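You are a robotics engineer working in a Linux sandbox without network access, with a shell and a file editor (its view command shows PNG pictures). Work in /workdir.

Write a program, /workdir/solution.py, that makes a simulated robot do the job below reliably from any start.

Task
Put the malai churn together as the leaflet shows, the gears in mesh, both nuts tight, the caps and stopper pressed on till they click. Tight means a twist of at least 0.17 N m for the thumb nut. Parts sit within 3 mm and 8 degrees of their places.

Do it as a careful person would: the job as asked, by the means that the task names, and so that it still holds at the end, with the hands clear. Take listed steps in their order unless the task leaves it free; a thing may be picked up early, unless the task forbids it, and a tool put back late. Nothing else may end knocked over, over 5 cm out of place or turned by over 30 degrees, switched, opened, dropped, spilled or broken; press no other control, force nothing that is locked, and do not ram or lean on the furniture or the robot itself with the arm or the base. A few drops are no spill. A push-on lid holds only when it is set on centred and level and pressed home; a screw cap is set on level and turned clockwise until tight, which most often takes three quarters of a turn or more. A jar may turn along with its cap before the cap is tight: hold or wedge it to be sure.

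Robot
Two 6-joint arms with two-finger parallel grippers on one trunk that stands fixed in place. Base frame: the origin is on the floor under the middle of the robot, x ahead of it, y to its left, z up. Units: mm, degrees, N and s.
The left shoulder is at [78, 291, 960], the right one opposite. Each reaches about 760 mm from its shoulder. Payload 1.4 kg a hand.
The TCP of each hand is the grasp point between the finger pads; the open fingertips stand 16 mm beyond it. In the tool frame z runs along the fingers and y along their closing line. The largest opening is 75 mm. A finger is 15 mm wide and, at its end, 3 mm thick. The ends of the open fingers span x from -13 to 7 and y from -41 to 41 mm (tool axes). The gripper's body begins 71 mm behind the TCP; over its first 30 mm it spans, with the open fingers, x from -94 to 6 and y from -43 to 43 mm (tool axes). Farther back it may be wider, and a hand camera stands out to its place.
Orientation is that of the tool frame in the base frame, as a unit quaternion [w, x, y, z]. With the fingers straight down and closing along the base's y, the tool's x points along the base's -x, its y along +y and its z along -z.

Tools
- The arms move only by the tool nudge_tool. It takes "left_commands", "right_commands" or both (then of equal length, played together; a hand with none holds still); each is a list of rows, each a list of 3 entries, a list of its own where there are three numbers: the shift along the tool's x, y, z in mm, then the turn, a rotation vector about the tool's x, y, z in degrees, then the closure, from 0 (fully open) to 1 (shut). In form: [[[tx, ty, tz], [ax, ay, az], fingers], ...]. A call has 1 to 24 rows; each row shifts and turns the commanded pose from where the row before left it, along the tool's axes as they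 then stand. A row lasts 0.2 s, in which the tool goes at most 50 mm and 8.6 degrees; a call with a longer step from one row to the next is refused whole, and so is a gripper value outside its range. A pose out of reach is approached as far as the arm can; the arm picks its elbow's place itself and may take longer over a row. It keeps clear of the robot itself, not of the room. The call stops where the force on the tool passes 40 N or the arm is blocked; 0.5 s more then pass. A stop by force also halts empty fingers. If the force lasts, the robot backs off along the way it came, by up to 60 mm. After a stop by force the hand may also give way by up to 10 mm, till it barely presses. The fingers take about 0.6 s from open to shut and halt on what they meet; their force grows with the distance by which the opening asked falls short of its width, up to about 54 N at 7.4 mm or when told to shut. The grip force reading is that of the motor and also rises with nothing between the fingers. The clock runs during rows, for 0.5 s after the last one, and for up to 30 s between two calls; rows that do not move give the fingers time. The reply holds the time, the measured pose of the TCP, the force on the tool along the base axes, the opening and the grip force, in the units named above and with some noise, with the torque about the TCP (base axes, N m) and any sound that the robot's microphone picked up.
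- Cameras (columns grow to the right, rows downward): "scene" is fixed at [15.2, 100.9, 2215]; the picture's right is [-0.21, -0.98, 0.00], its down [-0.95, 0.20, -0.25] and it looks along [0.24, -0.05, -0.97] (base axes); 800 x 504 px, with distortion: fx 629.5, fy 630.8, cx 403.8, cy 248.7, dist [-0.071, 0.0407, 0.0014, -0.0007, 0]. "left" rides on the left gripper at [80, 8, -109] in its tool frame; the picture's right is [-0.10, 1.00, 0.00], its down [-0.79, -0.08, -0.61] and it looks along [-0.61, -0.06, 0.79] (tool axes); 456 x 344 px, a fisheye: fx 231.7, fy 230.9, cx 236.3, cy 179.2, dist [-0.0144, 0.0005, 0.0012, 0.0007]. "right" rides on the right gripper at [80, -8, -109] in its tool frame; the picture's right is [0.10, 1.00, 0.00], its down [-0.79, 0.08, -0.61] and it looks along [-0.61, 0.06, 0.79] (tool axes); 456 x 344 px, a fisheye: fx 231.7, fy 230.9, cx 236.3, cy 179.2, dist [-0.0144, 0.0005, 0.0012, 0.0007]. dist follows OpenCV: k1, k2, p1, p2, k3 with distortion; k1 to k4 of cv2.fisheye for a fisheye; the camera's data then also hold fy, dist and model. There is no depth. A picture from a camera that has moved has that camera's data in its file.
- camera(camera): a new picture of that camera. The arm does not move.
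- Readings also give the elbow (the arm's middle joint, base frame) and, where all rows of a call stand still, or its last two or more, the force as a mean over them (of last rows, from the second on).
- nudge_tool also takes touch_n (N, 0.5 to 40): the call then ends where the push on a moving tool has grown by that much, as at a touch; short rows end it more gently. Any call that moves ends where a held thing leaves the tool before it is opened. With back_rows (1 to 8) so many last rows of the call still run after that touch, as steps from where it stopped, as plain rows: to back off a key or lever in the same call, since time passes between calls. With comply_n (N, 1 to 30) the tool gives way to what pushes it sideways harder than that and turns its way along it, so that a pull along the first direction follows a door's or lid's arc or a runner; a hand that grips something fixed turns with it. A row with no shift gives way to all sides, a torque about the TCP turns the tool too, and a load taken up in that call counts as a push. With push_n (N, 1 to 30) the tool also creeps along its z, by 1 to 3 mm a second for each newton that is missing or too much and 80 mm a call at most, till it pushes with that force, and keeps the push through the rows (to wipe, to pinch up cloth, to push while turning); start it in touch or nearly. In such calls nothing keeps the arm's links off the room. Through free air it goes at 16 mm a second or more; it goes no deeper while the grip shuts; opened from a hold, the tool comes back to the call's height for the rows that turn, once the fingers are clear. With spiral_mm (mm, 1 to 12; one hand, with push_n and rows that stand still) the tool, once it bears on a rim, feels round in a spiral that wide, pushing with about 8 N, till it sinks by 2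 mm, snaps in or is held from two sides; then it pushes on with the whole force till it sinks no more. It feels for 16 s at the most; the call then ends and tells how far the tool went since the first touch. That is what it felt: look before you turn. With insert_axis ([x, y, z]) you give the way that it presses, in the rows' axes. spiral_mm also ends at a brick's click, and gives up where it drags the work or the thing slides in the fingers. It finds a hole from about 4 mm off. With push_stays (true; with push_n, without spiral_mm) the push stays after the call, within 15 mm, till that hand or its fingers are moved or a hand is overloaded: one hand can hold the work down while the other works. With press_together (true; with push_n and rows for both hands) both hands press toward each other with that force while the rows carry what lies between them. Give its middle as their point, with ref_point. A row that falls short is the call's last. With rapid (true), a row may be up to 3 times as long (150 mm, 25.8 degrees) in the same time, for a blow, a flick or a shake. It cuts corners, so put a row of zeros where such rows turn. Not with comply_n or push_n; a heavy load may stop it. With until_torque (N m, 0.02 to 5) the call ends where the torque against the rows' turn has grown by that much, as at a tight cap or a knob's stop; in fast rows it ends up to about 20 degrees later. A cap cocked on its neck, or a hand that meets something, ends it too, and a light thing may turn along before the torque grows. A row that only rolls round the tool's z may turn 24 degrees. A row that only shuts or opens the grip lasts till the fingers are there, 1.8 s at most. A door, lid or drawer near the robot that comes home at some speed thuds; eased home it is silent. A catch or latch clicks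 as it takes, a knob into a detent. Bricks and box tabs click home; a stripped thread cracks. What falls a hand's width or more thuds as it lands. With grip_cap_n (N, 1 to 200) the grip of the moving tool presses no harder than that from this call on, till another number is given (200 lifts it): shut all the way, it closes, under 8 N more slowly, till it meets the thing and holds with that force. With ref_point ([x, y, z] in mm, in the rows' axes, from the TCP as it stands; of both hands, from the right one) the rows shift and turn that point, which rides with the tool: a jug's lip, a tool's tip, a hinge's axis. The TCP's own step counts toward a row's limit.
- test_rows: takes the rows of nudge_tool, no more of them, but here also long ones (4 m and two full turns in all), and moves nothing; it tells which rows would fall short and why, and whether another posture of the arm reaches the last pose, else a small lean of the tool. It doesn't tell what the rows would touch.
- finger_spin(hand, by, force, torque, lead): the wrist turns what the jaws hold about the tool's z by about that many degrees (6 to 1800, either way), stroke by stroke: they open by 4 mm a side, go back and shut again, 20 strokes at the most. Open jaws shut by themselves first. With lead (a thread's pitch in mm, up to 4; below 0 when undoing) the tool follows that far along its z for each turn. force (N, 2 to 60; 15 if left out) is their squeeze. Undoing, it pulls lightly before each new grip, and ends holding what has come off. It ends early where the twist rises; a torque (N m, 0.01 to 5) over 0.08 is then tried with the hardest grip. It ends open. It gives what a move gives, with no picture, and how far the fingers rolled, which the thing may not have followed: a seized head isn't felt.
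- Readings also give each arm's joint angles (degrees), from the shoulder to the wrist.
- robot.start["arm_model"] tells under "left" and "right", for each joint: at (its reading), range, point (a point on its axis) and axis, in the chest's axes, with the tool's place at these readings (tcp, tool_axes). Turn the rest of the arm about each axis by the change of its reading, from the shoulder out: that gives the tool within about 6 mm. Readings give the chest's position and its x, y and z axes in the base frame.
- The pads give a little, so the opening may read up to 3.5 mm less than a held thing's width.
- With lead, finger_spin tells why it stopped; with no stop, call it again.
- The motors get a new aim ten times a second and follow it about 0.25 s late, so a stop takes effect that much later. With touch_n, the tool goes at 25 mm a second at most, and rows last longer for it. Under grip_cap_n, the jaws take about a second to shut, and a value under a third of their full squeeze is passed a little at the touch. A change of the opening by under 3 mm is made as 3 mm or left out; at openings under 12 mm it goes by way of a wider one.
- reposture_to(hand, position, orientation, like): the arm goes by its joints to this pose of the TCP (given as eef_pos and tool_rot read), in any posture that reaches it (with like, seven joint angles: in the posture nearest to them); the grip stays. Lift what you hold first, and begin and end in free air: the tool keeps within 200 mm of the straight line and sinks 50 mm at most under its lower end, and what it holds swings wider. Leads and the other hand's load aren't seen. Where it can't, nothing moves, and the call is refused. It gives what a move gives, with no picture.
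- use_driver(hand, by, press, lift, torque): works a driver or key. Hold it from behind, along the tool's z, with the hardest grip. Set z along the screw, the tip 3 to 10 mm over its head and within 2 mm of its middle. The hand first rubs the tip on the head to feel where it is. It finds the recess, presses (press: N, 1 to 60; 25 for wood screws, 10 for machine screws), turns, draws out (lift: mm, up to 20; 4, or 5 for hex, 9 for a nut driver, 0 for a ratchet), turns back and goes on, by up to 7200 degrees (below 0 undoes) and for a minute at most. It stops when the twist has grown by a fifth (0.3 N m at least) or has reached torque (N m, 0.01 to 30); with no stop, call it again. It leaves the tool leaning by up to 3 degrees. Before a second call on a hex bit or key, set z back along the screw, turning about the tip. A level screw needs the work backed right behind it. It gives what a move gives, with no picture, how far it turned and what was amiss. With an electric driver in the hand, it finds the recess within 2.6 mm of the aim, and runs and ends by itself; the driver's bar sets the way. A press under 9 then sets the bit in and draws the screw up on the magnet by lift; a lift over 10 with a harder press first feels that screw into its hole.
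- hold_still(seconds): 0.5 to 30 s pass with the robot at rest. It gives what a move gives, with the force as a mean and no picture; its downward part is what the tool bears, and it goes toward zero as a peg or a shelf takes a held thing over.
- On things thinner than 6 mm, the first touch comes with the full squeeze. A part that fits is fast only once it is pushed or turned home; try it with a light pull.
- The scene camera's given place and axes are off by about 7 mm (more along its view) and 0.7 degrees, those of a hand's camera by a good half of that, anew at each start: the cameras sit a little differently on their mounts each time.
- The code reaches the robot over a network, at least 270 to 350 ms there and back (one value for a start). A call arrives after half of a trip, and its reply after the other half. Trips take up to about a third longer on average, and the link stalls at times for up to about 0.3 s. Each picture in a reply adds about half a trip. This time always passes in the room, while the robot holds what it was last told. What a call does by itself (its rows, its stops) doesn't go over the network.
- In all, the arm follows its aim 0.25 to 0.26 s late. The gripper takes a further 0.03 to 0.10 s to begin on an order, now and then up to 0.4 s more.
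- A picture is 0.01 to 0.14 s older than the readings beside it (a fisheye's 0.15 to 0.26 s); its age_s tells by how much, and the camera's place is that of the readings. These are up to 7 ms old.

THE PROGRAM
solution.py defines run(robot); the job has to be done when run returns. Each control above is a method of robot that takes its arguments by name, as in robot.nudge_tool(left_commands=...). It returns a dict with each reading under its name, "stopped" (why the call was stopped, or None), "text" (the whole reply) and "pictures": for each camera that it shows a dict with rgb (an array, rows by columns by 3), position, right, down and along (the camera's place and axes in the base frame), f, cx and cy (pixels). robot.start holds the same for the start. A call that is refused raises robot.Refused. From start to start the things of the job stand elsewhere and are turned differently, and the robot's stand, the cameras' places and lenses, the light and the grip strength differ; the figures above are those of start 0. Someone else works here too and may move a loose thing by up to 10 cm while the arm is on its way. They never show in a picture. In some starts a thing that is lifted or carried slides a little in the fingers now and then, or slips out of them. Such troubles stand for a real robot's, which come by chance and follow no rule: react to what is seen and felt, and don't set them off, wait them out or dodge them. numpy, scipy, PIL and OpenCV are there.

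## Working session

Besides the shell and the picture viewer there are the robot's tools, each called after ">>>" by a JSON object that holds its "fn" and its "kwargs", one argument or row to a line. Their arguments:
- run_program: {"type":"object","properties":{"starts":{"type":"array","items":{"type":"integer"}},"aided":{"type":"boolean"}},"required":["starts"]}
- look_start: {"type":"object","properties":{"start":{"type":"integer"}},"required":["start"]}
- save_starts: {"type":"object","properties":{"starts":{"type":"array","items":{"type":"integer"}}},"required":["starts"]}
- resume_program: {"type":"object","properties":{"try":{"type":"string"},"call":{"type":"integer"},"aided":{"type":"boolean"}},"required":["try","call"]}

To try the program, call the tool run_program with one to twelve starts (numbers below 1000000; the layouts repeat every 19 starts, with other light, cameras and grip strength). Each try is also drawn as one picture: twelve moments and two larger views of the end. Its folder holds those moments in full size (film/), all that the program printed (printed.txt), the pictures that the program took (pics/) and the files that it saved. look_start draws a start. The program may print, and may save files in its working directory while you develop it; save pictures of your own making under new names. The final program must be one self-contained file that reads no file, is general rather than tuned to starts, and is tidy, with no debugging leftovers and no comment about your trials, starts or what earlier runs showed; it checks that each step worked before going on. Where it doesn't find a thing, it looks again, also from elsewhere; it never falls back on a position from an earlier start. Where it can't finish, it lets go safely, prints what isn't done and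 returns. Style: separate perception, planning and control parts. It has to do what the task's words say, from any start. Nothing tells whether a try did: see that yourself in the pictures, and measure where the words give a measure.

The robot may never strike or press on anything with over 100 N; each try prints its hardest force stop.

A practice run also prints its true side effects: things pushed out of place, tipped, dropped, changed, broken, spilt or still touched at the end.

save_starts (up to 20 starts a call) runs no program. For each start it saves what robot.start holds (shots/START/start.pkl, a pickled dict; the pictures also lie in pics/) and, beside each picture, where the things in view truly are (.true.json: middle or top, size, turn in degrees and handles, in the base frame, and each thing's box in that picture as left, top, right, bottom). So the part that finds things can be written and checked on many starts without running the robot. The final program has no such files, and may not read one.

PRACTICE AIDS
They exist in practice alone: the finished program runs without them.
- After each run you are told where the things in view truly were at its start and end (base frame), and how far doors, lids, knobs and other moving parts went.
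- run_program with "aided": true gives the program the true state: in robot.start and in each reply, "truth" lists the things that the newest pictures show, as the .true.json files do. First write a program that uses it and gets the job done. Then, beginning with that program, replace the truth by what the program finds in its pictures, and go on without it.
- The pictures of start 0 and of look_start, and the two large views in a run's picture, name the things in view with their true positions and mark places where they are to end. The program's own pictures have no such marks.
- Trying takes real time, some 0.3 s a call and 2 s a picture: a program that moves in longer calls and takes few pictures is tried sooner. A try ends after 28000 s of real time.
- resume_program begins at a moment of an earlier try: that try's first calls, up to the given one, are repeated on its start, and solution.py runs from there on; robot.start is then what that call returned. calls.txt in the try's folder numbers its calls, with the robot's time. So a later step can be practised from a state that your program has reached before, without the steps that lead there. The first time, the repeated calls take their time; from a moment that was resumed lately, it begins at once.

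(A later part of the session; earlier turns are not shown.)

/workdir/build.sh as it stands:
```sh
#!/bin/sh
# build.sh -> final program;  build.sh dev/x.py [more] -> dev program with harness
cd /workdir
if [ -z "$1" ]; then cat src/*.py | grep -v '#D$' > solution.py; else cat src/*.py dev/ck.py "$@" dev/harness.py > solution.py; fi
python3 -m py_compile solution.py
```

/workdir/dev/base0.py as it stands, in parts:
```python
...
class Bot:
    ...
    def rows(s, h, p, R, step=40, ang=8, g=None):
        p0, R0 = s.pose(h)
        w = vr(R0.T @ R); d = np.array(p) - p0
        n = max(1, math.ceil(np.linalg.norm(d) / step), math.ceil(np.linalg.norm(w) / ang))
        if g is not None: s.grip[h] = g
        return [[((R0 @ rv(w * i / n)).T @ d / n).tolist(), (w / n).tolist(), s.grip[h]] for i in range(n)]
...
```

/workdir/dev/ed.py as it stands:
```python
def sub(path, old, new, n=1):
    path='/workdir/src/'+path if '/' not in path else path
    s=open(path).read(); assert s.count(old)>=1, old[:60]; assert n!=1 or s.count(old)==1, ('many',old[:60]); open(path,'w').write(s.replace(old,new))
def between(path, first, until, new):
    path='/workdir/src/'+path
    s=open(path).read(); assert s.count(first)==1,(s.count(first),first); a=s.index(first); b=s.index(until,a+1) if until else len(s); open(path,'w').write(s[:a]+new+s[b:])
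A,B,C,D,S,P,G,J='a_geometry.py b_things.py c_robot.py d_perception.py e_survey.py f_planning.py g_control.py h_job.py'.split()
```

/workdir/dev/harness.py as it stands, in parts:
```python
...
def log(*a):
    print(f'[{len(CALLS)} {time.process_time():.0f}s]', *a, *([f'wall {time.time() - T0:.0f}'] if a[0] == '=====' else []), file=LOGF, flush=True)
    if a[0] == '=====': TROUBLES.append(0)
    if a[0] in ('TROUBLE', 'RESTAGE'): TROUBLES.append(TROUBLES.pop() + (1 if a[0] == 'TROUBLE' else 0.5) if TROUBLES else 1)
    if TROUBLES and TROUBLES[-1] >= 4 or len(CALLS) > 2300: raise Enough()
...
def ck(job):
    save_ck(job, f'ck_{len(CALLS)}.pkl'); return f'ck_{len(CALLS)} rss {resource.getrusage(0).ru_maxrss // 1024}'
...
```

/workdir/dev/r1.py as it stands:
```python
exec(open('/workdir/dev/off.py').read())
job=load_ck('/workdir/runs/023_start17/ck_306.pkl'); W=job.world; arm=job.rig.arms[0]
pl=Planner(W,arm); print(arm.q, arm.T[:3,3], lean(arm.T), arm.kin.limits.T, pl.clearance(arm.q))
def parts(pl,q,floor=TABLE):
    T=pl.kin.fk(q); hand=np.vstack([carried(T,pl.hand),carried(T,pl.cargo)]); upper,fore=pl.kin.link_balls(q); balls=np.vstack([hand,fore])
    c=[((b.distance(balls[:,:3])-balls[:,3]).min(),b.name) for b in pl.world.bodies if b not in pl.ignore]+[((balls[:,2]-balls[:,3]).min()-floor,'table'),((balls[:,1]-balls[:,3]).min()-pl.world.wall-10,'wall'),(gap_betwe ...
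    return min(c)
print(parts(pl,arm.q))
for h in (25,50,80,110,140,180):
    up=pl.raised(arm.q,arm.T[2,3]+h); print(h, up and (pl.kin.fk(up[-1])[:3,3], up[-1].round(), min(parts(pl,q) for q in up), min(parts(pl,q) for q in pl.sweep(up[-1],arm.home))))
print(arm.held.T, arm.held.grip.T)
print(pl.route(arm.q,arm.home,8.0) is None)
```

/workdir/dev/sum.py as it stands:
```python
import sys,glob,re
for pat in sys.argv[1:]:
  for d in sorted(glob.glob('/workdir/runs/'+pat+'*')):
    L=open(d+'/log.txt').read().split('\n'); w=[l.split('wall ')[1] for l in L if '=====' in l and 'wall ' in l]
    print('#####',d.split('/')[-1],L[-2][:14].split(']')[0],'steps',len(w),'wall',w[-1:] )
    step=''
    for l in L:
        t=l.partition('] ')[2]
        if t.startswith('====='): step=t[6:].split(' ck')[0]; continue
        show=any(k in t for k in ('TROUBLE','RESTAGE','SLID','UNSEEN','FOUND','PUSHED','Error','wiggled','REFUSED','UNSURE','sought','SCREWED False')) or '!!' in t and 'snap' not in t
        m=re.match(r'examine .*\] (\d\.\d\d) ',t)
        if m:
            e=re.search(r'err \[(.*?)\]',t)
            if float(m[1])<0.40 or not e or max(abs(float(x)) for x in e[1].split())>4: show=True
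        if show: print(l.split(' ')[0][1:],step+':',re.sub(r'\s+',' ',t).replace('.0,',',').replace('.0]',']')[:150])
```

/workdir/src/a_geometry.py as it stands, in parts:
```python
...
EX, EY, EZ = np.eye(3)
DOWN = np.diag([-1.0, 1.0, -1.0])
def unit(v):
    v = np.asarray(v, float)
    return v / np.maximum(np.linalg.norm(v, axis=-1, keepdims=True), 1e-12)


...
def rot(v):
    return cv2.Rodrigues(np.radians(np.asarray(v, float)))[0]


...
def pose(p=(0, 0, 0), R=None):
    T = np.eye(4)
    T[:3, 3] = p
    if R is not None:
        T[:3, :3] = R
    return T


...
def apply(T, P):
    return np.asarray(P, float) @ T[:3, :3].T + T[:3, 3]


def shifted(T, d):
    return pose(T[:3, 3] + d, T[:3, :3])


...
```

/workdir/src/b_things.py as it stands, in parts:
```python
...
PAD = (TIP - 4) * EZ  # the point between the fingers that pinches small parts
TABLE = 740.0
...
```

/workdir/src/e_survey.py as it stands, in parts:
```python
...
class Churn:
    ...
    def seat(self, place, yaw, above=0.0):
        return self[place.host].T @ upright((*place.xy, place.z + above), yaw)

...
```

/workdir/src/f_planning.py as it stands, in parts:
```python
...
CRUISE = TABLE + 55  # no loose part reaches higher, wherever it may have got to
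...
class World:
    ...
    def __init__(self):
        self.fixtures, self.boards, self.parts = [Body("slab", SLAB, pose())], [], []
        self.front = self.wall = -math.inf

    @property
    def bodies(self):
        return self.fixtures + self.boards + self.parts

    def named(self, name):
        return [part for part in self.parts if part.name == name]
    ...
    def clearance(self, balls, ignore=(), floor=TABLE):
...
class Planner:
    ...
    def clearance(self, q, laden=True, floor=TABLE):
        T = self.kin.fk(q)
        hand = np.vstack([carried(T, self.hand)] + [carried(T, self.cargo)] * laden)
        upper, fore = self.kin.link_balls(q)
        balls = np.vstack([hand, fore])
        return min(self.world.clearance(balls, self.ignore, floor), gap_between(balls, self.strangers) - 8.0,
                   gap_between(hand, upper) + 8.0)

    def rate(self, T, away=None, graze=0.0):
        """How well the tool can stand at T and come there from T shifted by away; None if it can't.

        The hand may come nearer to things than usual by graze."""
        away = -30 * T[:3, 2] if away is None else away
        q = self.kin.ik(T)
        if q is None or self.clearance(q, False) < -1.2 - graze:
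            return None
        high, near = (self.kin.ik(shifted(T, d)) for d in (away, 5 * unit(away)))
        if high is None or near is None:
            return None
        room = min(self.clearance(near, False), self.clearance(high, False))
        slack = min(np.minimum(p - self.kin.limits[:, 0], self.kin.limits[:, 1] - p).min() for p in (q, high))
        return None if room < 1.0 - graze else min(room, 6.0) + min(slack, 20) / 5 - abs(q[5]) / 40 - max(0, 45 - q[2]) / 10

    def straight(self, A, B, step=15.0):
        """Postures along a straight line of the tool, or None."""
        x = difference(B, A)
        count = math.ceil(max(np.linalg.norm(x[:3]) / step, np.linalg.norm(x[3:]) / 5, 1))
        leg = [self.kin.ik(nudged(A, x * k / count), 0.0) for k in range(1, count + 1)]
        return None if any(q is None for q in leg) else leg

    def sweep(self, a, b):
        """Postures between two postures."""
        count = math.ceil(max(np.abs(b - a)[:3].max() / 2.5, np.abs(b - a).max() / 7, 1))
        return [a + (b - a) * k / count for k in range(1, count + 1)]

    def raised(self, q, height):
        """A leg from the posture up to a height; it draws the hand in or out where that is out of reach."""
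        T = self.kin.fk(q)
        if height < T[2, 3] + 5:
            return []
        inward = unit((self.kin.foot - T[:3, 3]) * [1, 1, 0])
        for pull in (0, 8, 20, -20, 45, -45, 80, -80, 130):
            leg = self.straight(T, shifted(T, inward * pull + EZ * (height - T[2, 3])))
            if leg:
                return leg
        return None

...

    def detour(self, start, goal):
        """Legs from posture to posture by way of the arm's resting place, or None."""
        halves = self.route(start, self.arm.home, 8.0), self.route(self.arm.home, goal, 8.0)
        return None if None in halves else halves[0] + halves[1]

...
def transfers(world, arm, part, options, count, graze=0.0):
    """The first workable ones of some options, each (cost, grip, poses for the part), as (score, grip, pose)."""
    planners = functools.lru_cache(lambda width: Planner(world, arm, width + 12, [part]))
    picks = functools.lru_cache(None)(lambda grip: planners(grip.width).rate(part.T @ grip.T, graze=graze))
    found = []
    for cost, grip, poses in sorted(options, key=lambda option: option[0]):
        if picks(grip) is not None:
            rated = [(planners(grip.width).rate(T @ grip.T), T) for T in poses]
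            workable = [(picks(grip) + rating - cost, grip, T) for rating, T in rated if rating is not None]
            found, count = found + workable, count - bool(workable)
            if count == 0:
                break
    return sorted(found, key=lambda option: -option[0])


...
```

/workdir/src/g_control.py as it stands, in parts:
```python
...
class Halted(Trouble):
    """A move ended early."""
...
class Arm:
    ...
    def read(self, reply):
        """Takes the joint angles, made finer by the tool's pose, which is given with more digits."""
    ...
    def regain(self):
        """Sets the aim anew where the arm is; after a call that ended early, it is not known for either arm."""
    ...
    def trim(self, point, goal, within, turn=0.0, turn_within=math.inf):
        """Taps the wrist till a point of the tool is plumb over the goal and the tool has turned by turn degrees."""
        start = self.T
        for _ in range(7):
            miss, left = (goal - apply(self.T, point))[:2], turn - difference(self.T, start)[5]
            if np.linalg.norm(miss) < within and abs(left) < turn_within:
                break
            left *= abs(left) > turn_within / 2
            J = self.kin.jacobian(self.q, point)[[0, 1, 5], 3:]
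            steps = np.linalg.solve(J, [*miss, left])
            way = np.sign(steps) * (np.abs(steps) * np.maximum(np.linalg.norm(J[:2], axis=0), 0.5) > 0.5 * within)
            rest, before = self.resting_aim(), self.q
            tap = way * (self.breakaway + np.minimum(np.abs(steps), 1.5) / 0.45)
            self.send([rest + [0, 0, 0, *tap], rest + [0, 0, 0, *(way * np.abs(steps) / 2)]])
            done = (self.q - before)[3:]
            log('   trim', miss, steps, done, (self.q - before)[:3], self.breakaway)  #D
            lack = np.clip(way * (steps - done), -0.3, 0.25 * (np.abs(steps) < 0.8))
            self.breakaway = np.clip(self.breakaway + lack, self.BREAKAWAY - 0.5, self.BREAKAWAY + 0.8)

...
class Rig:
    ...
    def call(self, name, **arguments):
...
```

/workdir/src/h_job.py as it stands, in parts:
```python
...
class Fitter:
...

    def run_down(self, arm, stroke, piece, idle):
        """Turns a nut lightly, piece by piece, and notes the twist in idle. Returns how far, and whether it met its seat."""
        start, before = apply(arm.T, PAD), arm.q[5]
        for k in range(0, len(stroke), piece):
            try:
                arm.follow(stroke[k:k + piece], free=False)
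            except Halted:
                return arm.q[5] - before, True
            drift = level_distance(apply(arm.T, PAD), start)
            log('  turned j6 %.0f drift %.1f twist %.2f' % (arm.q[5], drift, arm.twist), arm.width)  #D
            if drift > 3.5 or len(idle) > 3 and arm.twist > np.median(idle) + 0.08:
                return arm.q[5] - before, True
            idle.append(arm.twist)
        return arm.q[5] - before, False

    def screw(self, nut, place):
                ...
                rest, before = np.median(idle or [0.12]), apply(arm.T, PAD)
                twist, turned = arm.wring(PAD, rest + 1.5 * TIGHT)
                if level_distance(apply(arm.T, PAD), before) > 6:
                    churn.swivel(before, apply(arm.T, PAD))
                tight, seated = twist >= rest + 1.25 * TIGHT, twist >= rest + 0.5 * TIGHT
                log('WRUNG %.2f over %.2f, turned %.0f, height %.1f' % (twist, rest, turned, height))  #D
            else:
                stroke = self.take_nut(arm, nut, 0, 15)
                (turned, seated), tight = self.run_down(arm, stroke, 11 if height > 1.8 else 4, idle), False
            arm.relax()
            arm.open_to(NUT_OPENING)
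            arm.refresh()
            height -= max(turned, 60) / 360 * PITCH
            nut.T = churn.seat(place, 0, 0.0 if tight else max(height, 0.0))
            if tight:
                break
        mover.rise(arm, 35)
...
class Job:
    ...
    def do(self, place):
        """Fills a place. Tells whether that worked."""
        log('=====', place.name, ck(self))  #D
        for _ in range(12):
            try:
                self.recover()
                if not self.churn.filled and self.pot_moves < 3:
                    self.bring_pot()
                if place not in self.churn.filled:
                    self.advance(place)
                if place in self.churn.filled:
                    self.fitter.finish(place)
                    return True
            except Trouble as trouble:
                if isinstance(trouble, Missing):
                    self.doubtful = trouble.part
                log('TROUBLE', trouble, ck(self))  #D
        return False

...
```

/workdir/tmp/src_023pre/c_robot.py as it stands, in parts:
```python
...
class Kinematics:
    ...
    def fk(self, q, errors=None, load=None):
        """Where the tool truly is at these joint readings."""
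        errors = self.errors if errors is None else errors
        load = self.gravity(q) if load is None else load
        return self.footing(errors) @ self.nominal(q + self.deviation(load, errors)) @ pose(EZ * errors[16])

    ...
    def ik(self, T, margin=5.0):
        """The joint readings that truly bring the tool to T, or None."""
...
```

```bash
cd /workdir && cat > /tmp/e1.py <<'EOF'
exec(open('/workdir/dev/ed.py').read())
between(P,"    def raised(self, q, height):","    def detour(",'''    def raised(self, q, height, gap=-math.inf):
        """A leg from the posture up to a height; it slants where plumb up is out of reach or not free by the gap."""
        T = self.kin.fk(q)
        if height < T[2, 3] + 5:
            return []
        inward = unit((self.kin.foot - T[:3, 3]) * [1, 1, 0])
        for pull in [inward * k for k in (0, 8, 20, -20, 45, -45, 80, -80, 130)] + [EX * k for k in (30, 60, 100)]:
            leg = self.straight(T, shifted(T, pull + EZ * (height - T[2, 3])))
            if leg and self.free(leg, gap):
                return leg
        return None

    def free(self, leg, gap, floor=TABLE):
        return gap == -math.inf or all(self.clearance(q, floor=floor) >= gap for q in leg[::-1])

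    def route(self, start, goal, margin=15.0, cruise=CRUISE):
        """Legs that bring the arm from posture to posture by the lowest free way, or None."""
        ends = [min(margin, self.clearance(q)) - 2.0 for q in (start, goal)]
        low = min(self.kin.fk(q)[2, 3] for q in (start, goal))
        for height in low + np.array([0, 25, 50, 80, 110, 140, 180, 230, 290]):
            up, down = self.raised(start, height, ends[0]), self.raised(goal, height, ends[1])
            if up is None or down is None:
                continue
            across = self.sweep((up or [start])[-1], (down or [goal])[-1])
            short = np.abs(across[-1] - start).max() < 8
            if self.free(across, min(ends)) if short else self.free(across, margin - 2.0, cruise - margin):
                return [leg for leg in (up, across, down[-2::-1] + [goal] if down else []) if leg]
        return None

''')
sub(P,'''        self.front = self.wall = -math.inf
''','''        self.front = self.wall = -math.inf
        self.setbacks, self.chance = 0, np.random.default_rng(0)

    def whim(self):
        """A chance term for ratings. It grows with each setback, so that a plan which has failed gives way to others."""
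        return self.chance.normal(0, min(self.setbacks, 4))
''')
sub(P,'''        return None if room < 1.0 - graze else min(room, 6.0) + min(slack, 20) / 5 - abs(q[5]) / 40 - max(0, 45 - q[2]) / 10
''','''        if room < 1.0 - graze:
            return None
        return min(room, 6.0) + min(slack, 20) / 5 - abs(q[5]) / 40 - max(0, 45 - q[2]) / 10 + self.world.whim() / 2
''')
sub(P,"sorted(options, key=lambda option: option[0]):","sorted(options, key=lambda option: option[0] + world.whim() / 2):")
sub(J,'''        log('=====', place.name, ck(self))  #D
''','''        log('=====', place.name, ck(self))  #D
        self.world.setbacks = 0
''')
sub(J,'''                if isinstance(trouble, Missing):
                    self.doubtful = trouble.part
''','''                self.world.setbacks += 1
                if isinstance(trouble, Missing):
                    self.doubtful = trouble.part
''')
sub(J,'''    def run_down(self, arm, stroke, piece, idle):
        """Turns a nut lightly, piece by piece, and notes the twist in idle. Returns how far, and whether it met its seat."""
        start, before = apply(arm.T, PAD), arm.q[5]
''','''    def run_down(self, arm, stroke, high, idle):
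        """Turns a nut lightly, piece by piece, and notes the twist in idle. Returns how far, and whether it met its seat."""
        start, before = apply(arm.T, PAD), arm.q[5]
        piece, most_drift = (11, 6.0) if high else (4, 4.5)
''')
sub(J,"if drift > 3.5 or len(idle)","if drift > most_drift or len(idle)")
sub(J,"self.run_down(arm, stroke, 11 if height > 1.8 else 4, idle)","self.run_down(arm, stroke, height > 1.8, idle)")
sub(G,'''        start = self.T
        for _ in range(7):
            miss,''','''        start, blocked = self.T, 0
        for _ in range(7):
            miss,''')
sub(G,"if np.linalg.norm(miss) < within and abs(left) < turn_within:\n                break\n            left *=","if blocked == 2 or np.linalg.norm(miss) < within and abs(left) < turn_within:\n                break\n            left *=")
sub(G,"            lack = np.clip(way","            blocked += np.abs(steps).max() > 1.1 and np.abs(done).max() < 0.15\n            lack = np.clip(way")
EOF
python3 /tmp/e1.py && cat >> dev/r1.py <<'EOF'
t=time.time(); legs=pl.route(arm.q,arm.home); print(legs and [len(l) for l in legs], time.time()-t)
q=arm.kin.ik(pose([400,240,790],rot(EZ*0)@DOWN)); legs=pl.route(arm.q,q); print(legs and [(len(l),arm.kin.fk(l[-1])[:3,3]) for l in legs], time.time()-t)
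EOF
sed -i 's/^pl=Planner(W,arm); print/W.setbacks=0; W.chance=np.random.default_rng(0); pl=Planner(W,arm); print/' dev/r1.py; python3 dev/r1.py | tail -3; ./build.sh dev/none.py
```

```text
False
[5, 21] 0.07571649551391602
[(5, array([220.25, 477.96, 840.06])), (22, array([400.08, 239.99, 840.09])), (4, array([400.05, 239.99, 790.04]))] 0.1285104751586914
```

```bash
cd /workdir && cat > /tmp/e1.py <<'EOF'
exec(open('/workdir/dev/ed.py').read())
between(G,'''            reply = self.rig.call("nudge_tool"''',"    def regain(self):",'''            try:
                reply = self.rig.call("nudge_tool", **{self.hand + "_commands": rows[k:k + 24]}, **options)
                fault = reply["stopped"] or "out of reach" in reply["text"] and "out of reach"
            except self.rig.robot.Refused as refusal:
                fault = str(refusal)
            if fault:
                self.regain()
                raise Halted(f"the {self.hand} arm fell short: {fault}")

''')
EOF
python3 /tmp/e1.py; ./build.sh dev/none.py
```

```text
(no output)
```

>>> {"fn": "run_program", "kwargs": {
  "starts": [3,9,10,15,8,17],
  "aided": true
}}

```text
start 3: the program ran to its end; ended at 2386 s after 1251 calls; force stops 0; side effects: none; picture: runs/024_start3/film.png
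truly, at the start (base frame, mm): churn pot middle [486.0, 119.0, 792.0], turned -28.0 degrees; churn spindle middle [373.0, 361.0, 810.0], turned -92.0 degrees; churn paddle middle [300.0, 459.0, 751.0], turned 80.0 degrees; churn paddle middle [438.0, 575.0, 751.0], turned -141.0 degrees; paddle spacer middle [334.0, 276.0, 744.0], turned 168.0 degrees; churn lid middle [553.0, 343.0, 769.0], turned -171.0 degrees; brass bush middle [469.0, -152.0, 757.0], turned -10.0 degrees; small gear middle [421.0, -65.0, 759.0], turned 61.0 degrees; thrust ring middle [423.0, -177.0, 752.0], turned 72.0 degrees; crank gear middle [317.0, -130.0, 769.0], turned 94.0 degrees; axle cap middle [600.0, -102.0, 757.0], turned -104.0 degrees; spindle cap middle [387.0, -182.0, 757.0], turned 5.0 degrees; filler stopper middle [391.0, -241.0, 758.0], turned 150.0 degrees; thumb nut middle [389.0, -140.0, 757.0], turned -27.0 degrees; thumb nut middle [601.0, -250.0, 757.0], turned -41.0 degrees; gear board middle [467.0, -160.0, 745.0], turned -90.0 degrees
truly, at the end (base frame, mm): churn pot middle [348.0, 86.0, 792.0], turned -63.0 degrees; churn spindle middle [347.0, 86.0, 806.0], turned -134.0 degrees; churn lid middle [347.0, 86.0, 844.0], turned 117.0 degrees; brass bush middle [347.0, 86.0, 832.0], turned -14.0 degrees; small gear middle [347.0, 86.0, 848.0], turned 106.0 degrees; crank gear middle [307.0, 66.0, 861.0], turned 116.0 degrees; axle cap middle [307.0, 66.0, 861.0], turned -119.0 degrees; spindle cap middle [347.0, 86.0, 865.0], turned 38.0 degrees; filler stopper middle [379.0, 102.0, 833.0], turned 159.0 degrees; thumb nut middle [315.0, 151.0, 838.0], turned -41.0 degrees; thumb nut middle [380.0, 20.0, 838.0], turned -54.0 degrees; paddle board middle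 [465.0, 429.0, 754.0], turned -92.0 degrees; gear board middle [467.0, -160.0, 745.0], turned -90.0 degrees
The churn is put together.

start 9: the program ran to its end; ended at 2699 s after 1325 calls; force stops 0; side effects: none; picture: runs/024_start9/film.png
truly, at the start (base frame, mm): churn pot middle [431.0, 4.0, 792.0], turned 35.0 degrees; churn spindle middle [391.0, 237.0, 810.0], turned -87.0 degrees; churn paddle middle [331.0, 175.0, 749.0], turned 108.0 degrees; churn paddle middle [447.0, 223.0, 759.0], turned 121.0 degrees; paddle spacer middle [308.0, 386.0, 744.0], turned 20.0 degrees; churn lid middle [621.0, 363.0, 768.0], turned 132.0 degrees; brass bush middle [570.0, -274.0, 757.0], turned -39.0 degrees; small gear middle [473.0, -194.0, 759.0], turned -69.0 degrees; thrust ring middle [435.0, -354.0, 752.0], turned 169.0 degrees; crank gear middle [590.0, -173.0, 771.0], turned 147.0 degrees; axle cap middle [313.0, -164.0, 749.0], turned 92.0 degrees; spindle cap middle [312.0, -222.0, 747.0], turned -50.0 degrees; filler stopper middle [420.0, -244.0, 758.0], turned -102.0 degrees; thumb nut middle [359.0, -350.0, 757.0], turned 0.0 degrees; thumb nut middle [437.0, -306.0, 757.0], turned -142.0 degrees; gear board middle [467.0, -260.0, 745.0], turned -90.0 degrees
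truly, at the end (base frame, mm): churn pot middle [357.0, 0.0, 792.0], turned -45.0 degrees; churn lid middle [357.0, 0.0, 844.0], turned 135.0 degrees; brass bush middle [357.0, -1.0, 832.0], turned 3.0 degrees; small gear middle [357.0, 0.0, 848.0], turned -45.0 degrees; crank gear middle [326.0, -31.0, 861.0], turned 134.0 degrees; axle cap middle [325.0, -31.0, 861.0], turned 138.0 degrees; spindle cap middle [357.0, 0.0, 865.0], turned -2.0 degrees; filler stopper middle [382.0, 25.0, 833.0], turned -71.0 degrees; thumb nut middle [306.0, 52.0, 838.0], turned 65.0 degrees; thumb nut middle [409.0, -52.0, 838.0], turned -128.0 degrees; gear board middle [467.0, -260.0, 745.0], turned -90.0 degrees; paddle board middle [476.0, 312.0, 754.0], turned -87.0 degrees
The churn is put together.

start 10: the program ran to its end; ended at 2317 s after 1236 calls; force stops 0; side effects: none; picture: runs/024_start10/film.png
truly, at the start (base frame, mm): churn pot middle [379.0, -3.0, 792.0], turned 5.0 degrees; churn spindle middle [277.0, 250.0, 810.0], turned -90.0 degrees; churn paddle middle [429.0, 424.0, 759.0], turned 65.0 degrees; churn paddle middle [194.0, 294.0, 751.0], turned 100.0 degrees; paddle spacer middle [265.0, 189.0, 750.0], turned -131.0 degrees; churn lid middle [395.0, 245.0, 769.0], turned -62.0 degrees; brass bush middle [378.0, -203.0, 757.0], turned 108.0 degrees; small gear middle [221.0, -293.0, 759.0], turned 70.0 degrees; thrust ring middle [383.0, -300.0, 752.0], turned 67.0 degrees; crank gear middle [460.0, -202.0, 771.0], turned 61.0 degrees; axle cap middle [400.0, -347.0, 757.0], turned -19.0 degrees; spindle cap middle [506.0, -293.0, 747.0], turned -158.0 degrees; filler stopper middle [370.0, -255.0, 758.0], turned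 1.0 degrees; thumb nut middle [232.0, -355.0, 757.0], turned -94.0 degrees; thumb nut middle [297.0, -334.0, 757.0], turned -21.0 degrees; gear board middle [339.0, -288.0, 745.0], turned -92.0 degrees
truly, at the end (base frame, mm): churn pot middle [325.0, 12.0, 792.0], turned -46.0 degrees; churn spindle middle [325.0, 12.0, 806.0], turned -106.0 degrees; churn paddle middle [325.0, 12.0, 805.0], turned -168.0 degrees; churn lid middle [325.0, 12.0, 844.0], turned -46.0 degrees; brass bush middle [324.0, 11.0, 832.0], turned 133.0 degrees; small gear middle [325.0, 12.0, 848.0], turned -46.0 degrees; thrust ring middle [356.0, 42.0, 838.0], turned 112.0 degrees; crank gear middle [357.0, 42.0, 861.0], turned -46.0 degrees; axle cap middle [356.0, 42.0, 861.0], turned 37.0 degrees; spindle cap middle [325.0, 12.0, 865.0], turned 141.0 degrees; filler stopper middle [299.0, -13.0, 833.0], turned 46.0 degrees; thumb nut middle [274.0, 64.0, 838.0], turned 23.0 degrees; thumb nut middle [376.0, -41.0, 838.0], turned 9.0 degrees; gear board middle [339.0, -288.0, 745.0], turned -92.0 degrees; paddle board middle [367.0, 320.0, 754.0], turned -90.0 degrees
The churn is put together.

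start 15: the program ran to its end; ended at 1965 s after 1030 calls; force stops 0; side effects: none; picture: runs/024_start15/film.png
truly, at the start (base frame, mm): churn pot middle [427.0, -53.0, 792.0], turned -175.0 degrees; churn spindle middle [327.0, 150.0, 810.0], turned -90.0 degrees; churn paddle middle [388.0, 157.0, 759.0], turned 71.0 degrees; churn paddle middle [257.0, 315.0, 749.0], turned 113.0 degrees; paddle spacer middle [258.0, 222.0, 744.0], turned 162.0 degrees; churn lid middle [390.0, 356.0, 767.0], turned 175.0 degrees; brass bush middle [262.0, -311.0, 747.0], turned -175.0 degrees; small gear middle [402.0, -447.0, 759.0], turned -119.0 degrees; thrust ring middle [345.0, -369.0, 752.0], turned -48.0 degrees; crank gear middle [454.0, -335.0, 771.0], turned -9.0 degrees; axle cap middle [236.0, -433.0, 749.0], turned -103.0 degrees; spindle cap middle [288.0, -395.0, 757.0], turned -142.0 degrees; filler stopper middle [544.0, -317.0, 758.0], turned 90.0 degrees; thumb nut middle [268.0, -366.0, 752.0], turned 91.0 degrees; thumb nut middle [527.0, -371.0, 757.0], turned 84.0 degrees; paddle board middle [417.0, 220.0, 754.0], turned -90.0 degrees
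truly, at the end (base frame, mm): churn pot middle [309.0, 2.0, 792.0], turned 132.0 degrees; churn spindle middle [309.0, 2.0, 806.0], turned -122.0 degrees; churn lid middle [308.0, 2.0, 844.0], turned 132.0 degrees; brass bush middle [308.0, 2.0, 832.0], turned -50.0 degrees; small gear middle [309.0, 3.0, 848.0], turned -2.0 degrees; thrust ring middle [275.0, -28.0, 838.0], turned 33.0 degrees; crank gear middle [275.0, -28.0, 861.0], turned 143.0 degrees; axle cap middle [276.0, -27.0, 861.0], turned -94.0 degrees; spindle cap middle [309.0, 2.0, 865.0], turned -61.0 degrees; filler stopper middle [335.0, 26.0, 833.0], turned 138.0 degrees; thumb nut middle [260.0, 56.0, 838.0], turned 157.0 degrees; thumb nut middle [358.0, -52.0, 838.0], turned 82.0 degrees; gear board middle [420.0, -364.0, 745.0], turned -88.0 degrees; paddle board middle [417.0, 220.0, 754.0], turned -90.0 degrees
The churn is put together.

start 8: the program ran to its end; ended at 2188 s after 1130 calls; force stops 0; side effects: none; picture: runs/024_start8/film.png
truly, at the start (base frame, mm): churn pot middle [393.0, 57.0, 792.0], turned 23.0 degrees; churn spindle middle [315.0, 278.0, 810.0], turned -102.0 degrees; churn paddle middle [282.0, 313.0, 759.0], turned 77.0 degrees; churn paddle middle [386.0, 376.0, 759.0], turned -102.0 degrees; paddle spacer middle [620.0, 115.0, 744.0], turned 124.0 degrees; churn lid middle [529.0, 327.0, 769.0], turned -171.0 degrees; brass bush middle [261.0, -318.0, 751.0], turned 88.0 degrees; small gear middle [357.0, -302.0, 759.0], turned -98.0 degrees; thrust ring middle [363.0, -180.0, 752.0], turned 161.0 degrees; crank gear middle [457.0, -244.0, 771.0], turned -161.0 degrees; axle cap middle [386.0, -355.0, 757.0], turned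 141.0 degrees; spindle cap middle [523.0, -206.0, 757.0], turned 92.0 degrees; filler stopper middle [561.0, -304.0, 752.0], turned 60.0 degrees; thumb nut middle [275.0, -244.0, 757.0], turned 162.0 degrees; thumb nut middle [534.0, -243.0, 757.0], turned -180.0 degrees; gear board middle [410.0, -272.0, 745.0], turned -88.0 degrees
truly, at the end (base frame, mm): churn pot middle [300.0, -4.0, 792.0], turned -38.0 degrees; churn lid middle [299.0, -4.0, 844.0], turned 142.0 degrees; small gear middle [300.0, -3.0, 848.0], turned 28.0 degrees; crank gear middle [272.0, -39.0, 861.0], turned 142.0 degrees; axle cap middle [272.0, -39.0, 861.0], turned -154.0 degrees; spindle cap middle [300.0, -3.0, 865.0], turned 98.0 degrees; filler stopper middle [321.0, 24.0, 833.0], turned 108.0 degrees; thumb nut middle [243.0, 41.0, 838.0], turned 157.0 degrees; thumb nut middle [357.0, -50.0, 838.0], turned 141.0 degrees; gear board middle [410.0, -272.0, 745.0], turned -88.0 degrees; paddle board middle [418.0, 329.0, 754.0], turned -102.0 degrees
The churn is put together.

start 17: the program ran to its end; ended at 1113 s after 594 calls; force stops 0; side effects: ch paddle0 is still touched; picture: runs/024_start17/film.png
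truly, at the start (base frame, mm): churn pot middle [251.0, 104.0, 792.0], turned -125.0 degrees; churn spindle middle [243.0, 377.0, 810.0], turned -80.0 degrees; churn paddle middle [188.0, 441.0, 759.0], turned 28.0 degrees; churn paddle middle [233.0, 560.0, 759.0], turned 126.0 degrees; paddle spacer middle [323.0, 348.0, 754.0], turned -94.0 degrees; churn lid middle [388.0, 530.0, 769.0], turned -166.0 degrees; brass bush middle [298.0, -166.0, 757.0], turned 61.0 degrees; small gear middle [331.0, -107.0, 759.0], turned -142.0 degrees; thrust ring middle [245.0, -77.0, 752.0], turned -72.0 degrees; crank gear middle [411.0, -132.0, 771.0], turned -139.0 degrees; axle cap middle [418.0, -215.0, 757.0], turned -91.0 degrees; spindle cap middle [167.0, -162.0, 747.0], turned -100.0 degrees; filler stopper middle [305.0, -216.0, 758.0], turned -95.0 degrees; thumb nut middle [257.0, -145.0, 757.0], turned -107.0 degrees; thumb nut middle [456.0, -250.0, 757.0], turned 39.0 degrees; gear board middle [340.0, -153.0, 745.0], turned -95.0 degrees
truly, at the end (base frame, mm): churn pot middle [291.0, 52.0, 792.0], turned -50.0 degrees; churn spindle middle [288.0, 52.0, 806.0], turned -117.0 degrees; churn paddle middle [293.0, 52.0, 903.0], turned 174.0 degrees; churn paddle middle [289.0, 53.0, 780.0], turned -57.0 degrees; paddle spacer middle [289.0, 53.0, 793.0], turned -154.0 degrees; churn lid middle [388.0, 530.0, 769.0], turned -166.0 degrees; brass bush middle [379.0, -215.0, 757.0], turned 58.0 degrees; small gear middle [331.0, -107.0, 759.0], turned -142.0 degrees; thrust ring middle [245.0, -77.0, 752.0], turned -72.0 degrees; crank gear middle [411.0, -132.0, 771.0], turned -139.0 degrees; axle cap middle [418.0, -215.0, 757.0], turned -91.0 degrees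; spindle cap middle [167.0, -162.0, 747.0], turned -100.0 degrees; filler stopper middle [305.0, -216.0, 758.0], turned -95.0 degrees; thumb nut middle [257.0, -145.0, 757.0], turned -107.0 degrees; thumb nut middle [456.0, -250.0, 757.0], turned 39.0 degrees; gear board middle [340.0, -153.0, 745.0], turned -95.0 degrees
ENOUGH 594
```

```bash
cd /workdir && cp -r src tmp/src_024 && python3 dev/sum.py 024 | grep -v "pot sought" | cut -c1-175
```

```text
##### 024_start10 [1235 78s steps 14 wall ['2497']
195 paddle: RESTAGE paddle tilt 6 -> 0 score 19.5 [300. 555. 740.] cost 0.0 graze 0.0
265 spacer: RESTAGE spacer tilt 42 -> 5 score 9.9 [404.65 389.97 750.86] cost 2.0 graze 0.0
321 spacer: PLACED spacer UNSURE TRUE [327, 14, 793] yaw -152 tilt 1 err [-0.6 -1.9 -0.3]
328 paddle: RESTAGE paddle tilt 88 -> 145 score 5.3 [298.21 559.93 761.22] cost 4.0 graze 0.0
355 paddle: examine paddle [300.1 555.81] 0.74 ('paddle', 'tilt 1', True, 'TRUE [300, 555, 755] yaw -158 tilt 144 err [ 2. -7.4 -5.8]') [166, 166, 165]
429 lid:  wiggled to -1.1 of 5.0 [-4.8 5.5 6.7]
430 lid:  wiggled to -0.9 of 5.0 [-0.1 1.1 6.9]
450 lid:  POT UNSEEN 0.23
481 lid:  wiggled to -1.1 of 5.0 [-3. 5. 5.6]
482 lid:  wiggled to -0.7 of 5.0 [-2.5 4. 5.8]
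496 lid:  POT UNSEEN 0.22
524 lid:  wiggled to -0.4 of 5.0 [-4.1 3.8 5.7]
525 lid:  wiggled to -0.2 of 5.0 [-3.3 3.8 5.3]
527 lid: TROUBLE the lid does not go into its place ck_527 rss 284
659 bush:  wiggled to 0.5 of 3.7 [-1.7 -0.2 9.3]
660 bush:  wiggled to 6.5 of 3.7 [-2.9 -1.8 4.1]
1114 spindle cap: RESTAGE spindle cap tilt 180 -> 100 score 7.1 [ 406.28 -232.73 759.78] cost 1.0 graze 0.0
1144 spindle cap: RESTAGE spindle cap tilt 92 -> 20 score 7.6 [ 402.43 -240. 752.7 ] cost 1.0 graze 0.0
##### 024_start15 [1029 71s steps 14 wall ['2191']
127 : examine nut [ 270.22 -367.68] 0.35 ('nut', 'tilt 88', False, 'TRUE [268, -366, 752] yaw 91 tilt 90 err [-0.5 -0.4 0. ]') [154, 182, 154]
403 bush:  wiggled to 6.7 of 3.7 [-3. -3.5 4.2]
618 nut: RESTAGE nut tilt 88 -> 90 score 14.2 [ 369.66 -300.85 762.5 ] cost 2.0 graze 0.0
643 nut: RESTAGE nut tilt 90 -> 20 score 11.0 [ 360.58 -296.73 752.55] cost 0.0 graze 0.0
710 nut:  POT UNSEEN 0.25
961 axle cap: RESTAGE axle cap tilt 90 -> 15 score 12.3 [ 403.06 -360. 752.34] cost 2.0 graze 0.0
##### 024_start17 [594 46s steps 4 wall ['400']
251 paddle: RESTAGE paddle tilt 0 -> 5 score 10.7 [405.07 239.21 743.81] cost 0.0 graze 0.0
305 paddle:  wiggled to 0.0 of 5.0 [ 0.8 0.8 11.1]
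306 paddle:  wiggled to 0.4 of 5.0 [-1. 3.3 10.5]
323 paddle:  wiggled to 0.2 of 5.0 [-1.6 3.3 9.1]
324 paddle:  wiggled to 0.4 of 5.0 [ 0.4 1. 10.6]
339 paddle:  wiggled to 0.4 of 5.0 [-0.4 2.9 8.4]
340 paddle:  wiggled to 0.6 of 5.0 [-1.8 3.4 9.8]
342 paddle: TROUBLE the paddle does not go into its place ck_342 rss 282
386 paddle:  wiggled to -0.1 of 5.0 [ 0.7 0.6 12.6]
387 paddle:  wiggled to -0.1 of 5.0 [ 0.5 1.7 11.9]
403 paddle:  wiggled to -0.3 of 5.0 [-0.6 3.2 9.3]
404 paddle:  wiggled to -0.3 of 5.0 [-2.2 2.6 9.4]
421 paddle:  wiggled to -0.0 of 5.0 [-2.8 4.5 8.5]
422 paddle:  wiggled to 0.2 of 5.0 [ 0.2 1.6 10.7]
424 paddle: TROUBLE the paddle does not go into its place ck_424 rss 282
467 paddle:  wiggled to -0.1 of 5.0 [ 0.9 1.4 11.4]
468 paddle:  wiggled to -0.1 of 5.0 [-0.3 1.5 11.9]
492 paddle:  wiggled to 0.1 of 5.0 [-1.4 2.5 9.1]
493 paddle:  wiggled to 0.2 of 5.0 [-0.8 2.9 10.1]
512 paddle:  wiggled to -0.4 of 5.0 [ 0.4 2.4 11.2]
513 paddle:  wiggled to -0.3 of 5.0 [-2.6 5. 9.3]
515 paddle: TROUBLE the paddle does not go into its place ck_515 rss 282
557 paddle:  wiggled to -0.3 of 5.0 [-0.7 2. 10.5]
558 paddle:  wiggled to -0.1 of 5.0 [ 1.3 1.4 12.3]
574 paddle:  wiggled to -0.0 of 5.0 [-1. 4.8 9.7]
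575 paddle:  wiggled to 0.1 of 5.0 [ 0.2 0.1 11.4]
591 paddle:  wiggled to -0.1 of 5.0 [ 0.2 1.1 11.9]
592 paddle:  wiggled to -0.0 of 5.0 [ 2.5 -0.2 12.1]
594 paddle: TROUBLE the paddle does not go into its place ck_594 rss 282
##### 024_start3 [1250 81s steps 14 wall ['2577']
186 paddle: RESTAGE paddle tilt 88 -> 145 score 2.3 [403.21 469.93 771.22] cost 4.0 graze 0.0
266 spacer: PLACED spacer UNSURE TRUE [346, 62, 793] yaw 91 tilt 3 err [-0.1 -2.4 0.2]
273 paddle: RESTAGE paddle tilt 89 -> 35 score 6.4 [405. 459.75 756.23] cost 4.0 graze 0.0
331 paddle:  wiggled to -1.2 of 5.0 [-2.2 1.9 9. ]
332 paddle:  wiggled to -1.2 of 5.0 [-2.3 2.7 11.2]
353 paddle:  wiggled to -0.9 of 5.0 [-3.3 3.3 8.8]
354 paddle:  wiggled to -1.1 of 5.0 [-3.4 4.3 9.2]
370 paddle:  wiggled to -0.7 of 5.0 [-3.7 3.3 9.8]
371 paddle:  wiggled to -0.7 of 5.0 [-2.2 3. 10.4]
373 paddle: TROUBLE the paddle does not go into its place ck_373 rss 286
413 paddle:  wiggled to -0.8 of 5.0 [-3.1 3.8 8.5]
414 paddle:  wiggled to -0.9 of 5.0 [-3.3 2.1 7.4]
430 paddle:  wiggled to -0.4 of 5.0 [-3.4 3.8 8.4]
431 paddle:  wiggled to -0.6 of 5.0 [-0.3 2.1 7.5]
448 paddle:  wiggled to -0.7 of 5.0 [-1.4 3.4 9.8]
449 paddle:  wiggled to -0.3 of 5.0 [-1.8 2.2 8.9]
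451 paddle: TROUBLE the paddle does not go into its place ck_451 rss 286
578 bush:  wiggled to 5.5 of 3.7 [-2.5 -3. 4.5]
1017 nut:  POT UNSEEN 0.09
1038 nut:  POT UNSEEN 0.10
1038 crank: RESTAGE crank tilt 15 -> 0 score 18.7 [ 405. -360. 740.] cost 0.0 graze 0.0
1080 crank:  POT UNSEEN 0.08
1117 crank: FOUND CHURN 0.39 TRUE [347, 86, 844] yaw 117 tilt 0 err [-1. -2.2 0.2]
1200 axle cap: RESTAGE axle cap tilt 0 -> 5 score 12.3 [ 404.35 -240.06 750.79] cost 1.0 graze 0.0
##### 024_start8 [1129 76s steps 14 wall ['2397']
67 : examine crank [ 455.81 -243.15] 0.07 ('crank', 'tilt 180', True, 'TRUE [471, -343, 771] yaw -167 tilt 0 err [-12.3 94.8 0.1]') [160, 158, 159]
75 : examine crank [611.58 118.44] 0.15 ('crank', 'tilt 179', True, 'TRUE [471, -343, 771] yaw -167 tilt 0 err [145.7 467.2 -9.9]') [184, 159, 213]
167 spindle:  SLID 0.41 0.54 [ 1.04 0.02 -1.18 0.38 -0.62 0.77]
226 spacer: RESTAGE spacer tilt 0 -> 5 score 12.5 [404.66 255.09 750.86] cost 3.0 graze 0.0
368 bush: RESTAGE bush tilt 93 -> 90 score 12.6 [ 409.5 -217.21 761.8 ] cost 2.0 graze 0.0
392 bush: RESTAGE bush tilt 90 -> 20 score 9.8 [ 405.53 -221.97 752.72] cost 0.0 graze 0.0
473 bush:  wiggled to 1.4 of 3.7 [-5.4 -4.9 6.1]
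474 bush:  wiggled to 1.4 of 3.7 [-3.2 -2.7 8.1]
508 stopper: RESTAGE stopper tilt 51 -> 20 score 14.6 [ 401.79 -226.17 753.39] cost 0.0 graze 0.0
##### 024_start9 [1324 121s steps 14 wall ['2368']
125 : examine axle cap [ 314.24 -167.13] 0.32 ('axle cap', 'tilt 89', False, 'TRUE [313, -164, 749] yaw 92 tilt 88 err [-0.3 -0.4 0.9]') [151, 152, 150]
131 : examine axle cap [382.1 -49.22] 0.15 ('axle cap', 'tilt 180', True, 'TRUE [313, -164, 749] yaw 92 tilt 88 err [ 67.6 132.4 -1.5]') [178, 178, 151]
140 : examine axle cap [ 285.77 -502.12] 0.08 ('nut', 'tilt 91', False, 'TRUE [359, -350, 757] yaw 0 tilt 0 err [ -84.1 -173.6 -4.5]') [151, 151, 151]
149 : examine axle cap [384.87 692.24] 0.16 ('axle cap', 'tilt 97', False, 'TRUE [313, -164, 749] yaw 92 tilt 88 err [ 62.9 868. -0.8]') [151, 150, 151]
184 spindle:  !! stopped in row 5 (left hand): the held thing left the tool; the commanded pose is now the measured one None
185 spindle: TROUBLE the left arm fell short: stopped in row 5 (left hand): the held thing left the tool; the commanded pose is now the measured one ck_185 rss 294
225 spindle: FOUND CHURN 0.63 TRUE [436, -18, 792] yaw 33 tilt 0 err [-0.6 -0.3 0. ]
360 lid: RESTAGE lid tilt 9 -> 0 score 17.7 [495. 345. 750.] cost 0.0 graze 0.0
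431 lid:  wiggled to 7.5 of 5.0 [-7.5 7.1 1.9]
443 lid:  SLID 0.15 0.73 [ 3.92 0.25 6.65 0.38 -11.01 -0.19]
479 lid:  wiggled to 2.7 of 5.0 [-6.3 6.5 3.3]
480 lid:  wiggled to 14.3 of 5.0 [0. 1.2 1.1]
553 bush:  wiggled to 7.4 of 3.7 [-3.8 -3.5 3.5]
631 nut:  wiggled to -0.2 of 4.3 [-5.4 -2.8 6. ]
632 nut:  wiggled to -0.6 of 4.3 [-3.1 -1.5 6.5]
1098 axle cap: examine axle cap [ 313.81 -167.16] 0.32 ('axle cap', 'tilt 87', False, 'TRUE [313, -164, 749] yaw 92 tilt 88 err [-1. 0. 0.]') [152, 151, 150]
1104 axle cap: examine axle cap [389.46 -67.39] 0.21 ('axle cap', 'tilt 93', False, 'TRUE [313, -164, 749] yaw 92 tilt 88 err [82.4 95.8 0.4]') [217, 217, 276]
1110 axle cap: examine axle cap [320.75 -72.67] 0.16 ('axle cap', 'tilt 0', True, 'TRUE [313, -164, 749] yaw 92 tilt 88 err [12.1 84.7 -1.5]') [276, 216, 216]
1116 axle cap: examine axle cap [307.28 -64.22] 0.16 ('axle cap', 'tilt 0', True, 'TRUE [313, -164, 749] yaw 92 tilt 88 err [-5.5 99.9 -1.4]') [217, 217, 275]
1122 axle cap: examine axle cap [ 312.5 -165. ] 0.31 ('axle cap', 'tilt 88', False, 'TRUE [313, -164, 749] yaw 92 tilt 88 err [-0.5 0. -0.1]') [152, 150, 151]
1129 axle cap: examine axle cap [ 592.5 -377.5] 0.19 ('nut', 'tilt 120', False, 'TRUE [409, -52, 838] yaw -128 tilt 0 err [ 200.2 -325.5 -76.5]') [152, 151, 152]
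1137 axle cap: examine axle cap [650. 137.5] 0.30 ('nut', 'tilt 46', False, 'TRUE [409, -52, 838] yaw -128 tilt 0 err [236.3 169.8 -88.3]') [178, 178, 178]
1143 axle cap: examine axle cap [610. 440.] 0.16 ('nut', 'tilt 130', False, 'TRUE [306, 52, 838] yaw 65 tilt 0 err [304.3 369.7 -76.5]') [151, 152, 151]
1157 axle cap: examine axle cap [ 313.4 -149.83] 0.27 ('nut', 'tilt 180', True, 'TRUE [409, -52, 838] yaw -128 tilt 0 err [ -92.7 -109. -90.4]') [152, 151, 151]
1164 axle cap: examine axle cap [ 312.95 -142.86] 0.30 ('axle cap', 'tilt 89', False, 'TRUE [313, -164, 749] yaw 92 tilt 88 err [-0.6 -0.4 0.1]') [151, 151, 152]
1178 axle cap: examine axle cap [322.45 409.09] 0.16 ('axle cap', 'tilt 0', True, 'TRUE [313, -164, 749] yaw 92 tilt 88 err [ 9.4 578.5 -1.5]') [151, 151, 151]
1184 axle cap: examine axle cap [327.23 377.08] 0.23 ('axle cap', 'tilt 180', True, 'TRUE [313, -164, 749] yaw 92 tilt 88 err [ 10.5 553.1 -1.4]') [151, 151, 152]
1199 axle cap: examine axle cap [ 415.72 -117.13] 0.12 ('axle cap', 'tilt 89', False, 'TRUE [313, -164, 749] yaw 92 tilt 88 err [110.9 38.4 0.6]') [178, 151, 152]
1205 axle cap: examine axle cap [ 418.59 -108.96] 0.06 ('axle cap', 'tilt 0', True, 'TRUE [313, -164, 749] yaw 92 tilt 88 err [114.7 45.9 -1.4]') [151, 151, 178]
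1221 axle cap: examine axle cap [ 487.5 -130. ] 0.25 ('axle cap', 'tilt 78', False, 'TRUE [313, -164, 749] yaw 92 tilt 88 err [177.2 33.2 10.6]') [151, 151, 151]
1227 axle cap: examine axle cap [487.14 -99.38] 0.05 ('axle cap', 'tilt 0', True, 'TRUE [313, -164, 749] yaw 92 tilt 88 err [170.2 56.3 -1.4]') [151, 151, 176]
1239 axle cap: examine axle cap [ 313.32 -173.94] 0.37 ('axle cap', 'tilt 89', False, 'TRUE [313, -164, 749] yaw 92 tilt 88 err [-0.5 -0.1 0.4]') [150, 151, 151]
1239 axle cap: RESTAGE axle cap tilt 89 -> 90 score 15.3 [ 412.05 -237.43 759.1 ] cost 1.0 graze 0.0
1264 axle cap: RESTAGE axle cap tilt 88 -> 20 score 11.1 [ 405.45 -237.47 753.09] cost 1.0 graze 0.0
```

```bash
cd /workdir && sed -n '/^\[276 /,/^\[342 /p' runs/024_start17/log.txt | grep -v "trim" | cut -c1-170 | sed 's/\.0,/,/g; s/  */ /g'; cat dev/h2.py; cat dev/h1.py
```

```text
exec(open('/workdir/dev/off.py').read())
L=load_run(sys.argv[1]); a,b=int(sys.argv[2]),int(sys.argv[3]); half=float(sys.argv[4]) if len(sys.argv)>4 else 55
ims=[]
for lk in L['looks']:
    if a<=lk['call']<=b and lk['by'] not in ('look_at','survey'):
        v=view_of(L,lk); T=v.tool
        bodies=[Body(lk['held'][0],SOLIDS[lk['held'][0]],T@lk['held'][1])] if lk['held'] and len(sys.argv)>5 else []
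        ims.append(zoom(v,apply(T,[0,0,16]),half,330,bodies,text=f"{lk['call']} {lk['by']}",gain=1.3))
sheet(ims[:16],4,'a')
print(L['calls'][lk['call']-1][2].get('truth')[0])
exec(open('/workdir/dev/off.py').read())
for run in sys.argv[1:]:
    L=load_run(run); print('####',run)
    prev=None; seq=[]
    def flush():
        global seq
        if seq:
            P=np.array([s[1] for s in seq]); d=np.abs(np.diff(P,axis=0)).max(1) if len(P)>1 else np.zeros(1)
            print(seq[0][0],seq[0][2],len(seq),'first',P[0].round(1),'last',P[-1].round(1), 'nominal',seq[0][3].round(1), *[f'JUMP@{seq[k+1][0]} {(P[k+1]-P[k]).round(1)}' for k in np.flatnonzero(d>3.2)][:3])
        seq=[]
    for lk in L['looks']:
        if not lk['held']: flush(); continue
        arm=L['rig'].arms[HANDS.index(lk['hand'])]; arm.kin.errors=lk['errors']
        T=arm.kin.fk(lk['q']); name,HT=lk['held']
        ts=[t for t in L['calls'][lk['call']-1][2].get('truth') or [] if AB.get(t['name'])==name]
        if not ts: continue
        mid=apply(HT,SOLIDS[name].middle)
        t=min(ts,key=lambda t:np.linalg.norm(apply(T,mid)-t['centre']))
        seq.append((lk['call'],apply(inv(T),t['centre']),name,mid))
    flush()
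```

```bash
cd /workdir && sed -n '/^class Held/,$p' src/e_survey.py
```

```text
(no output)
```

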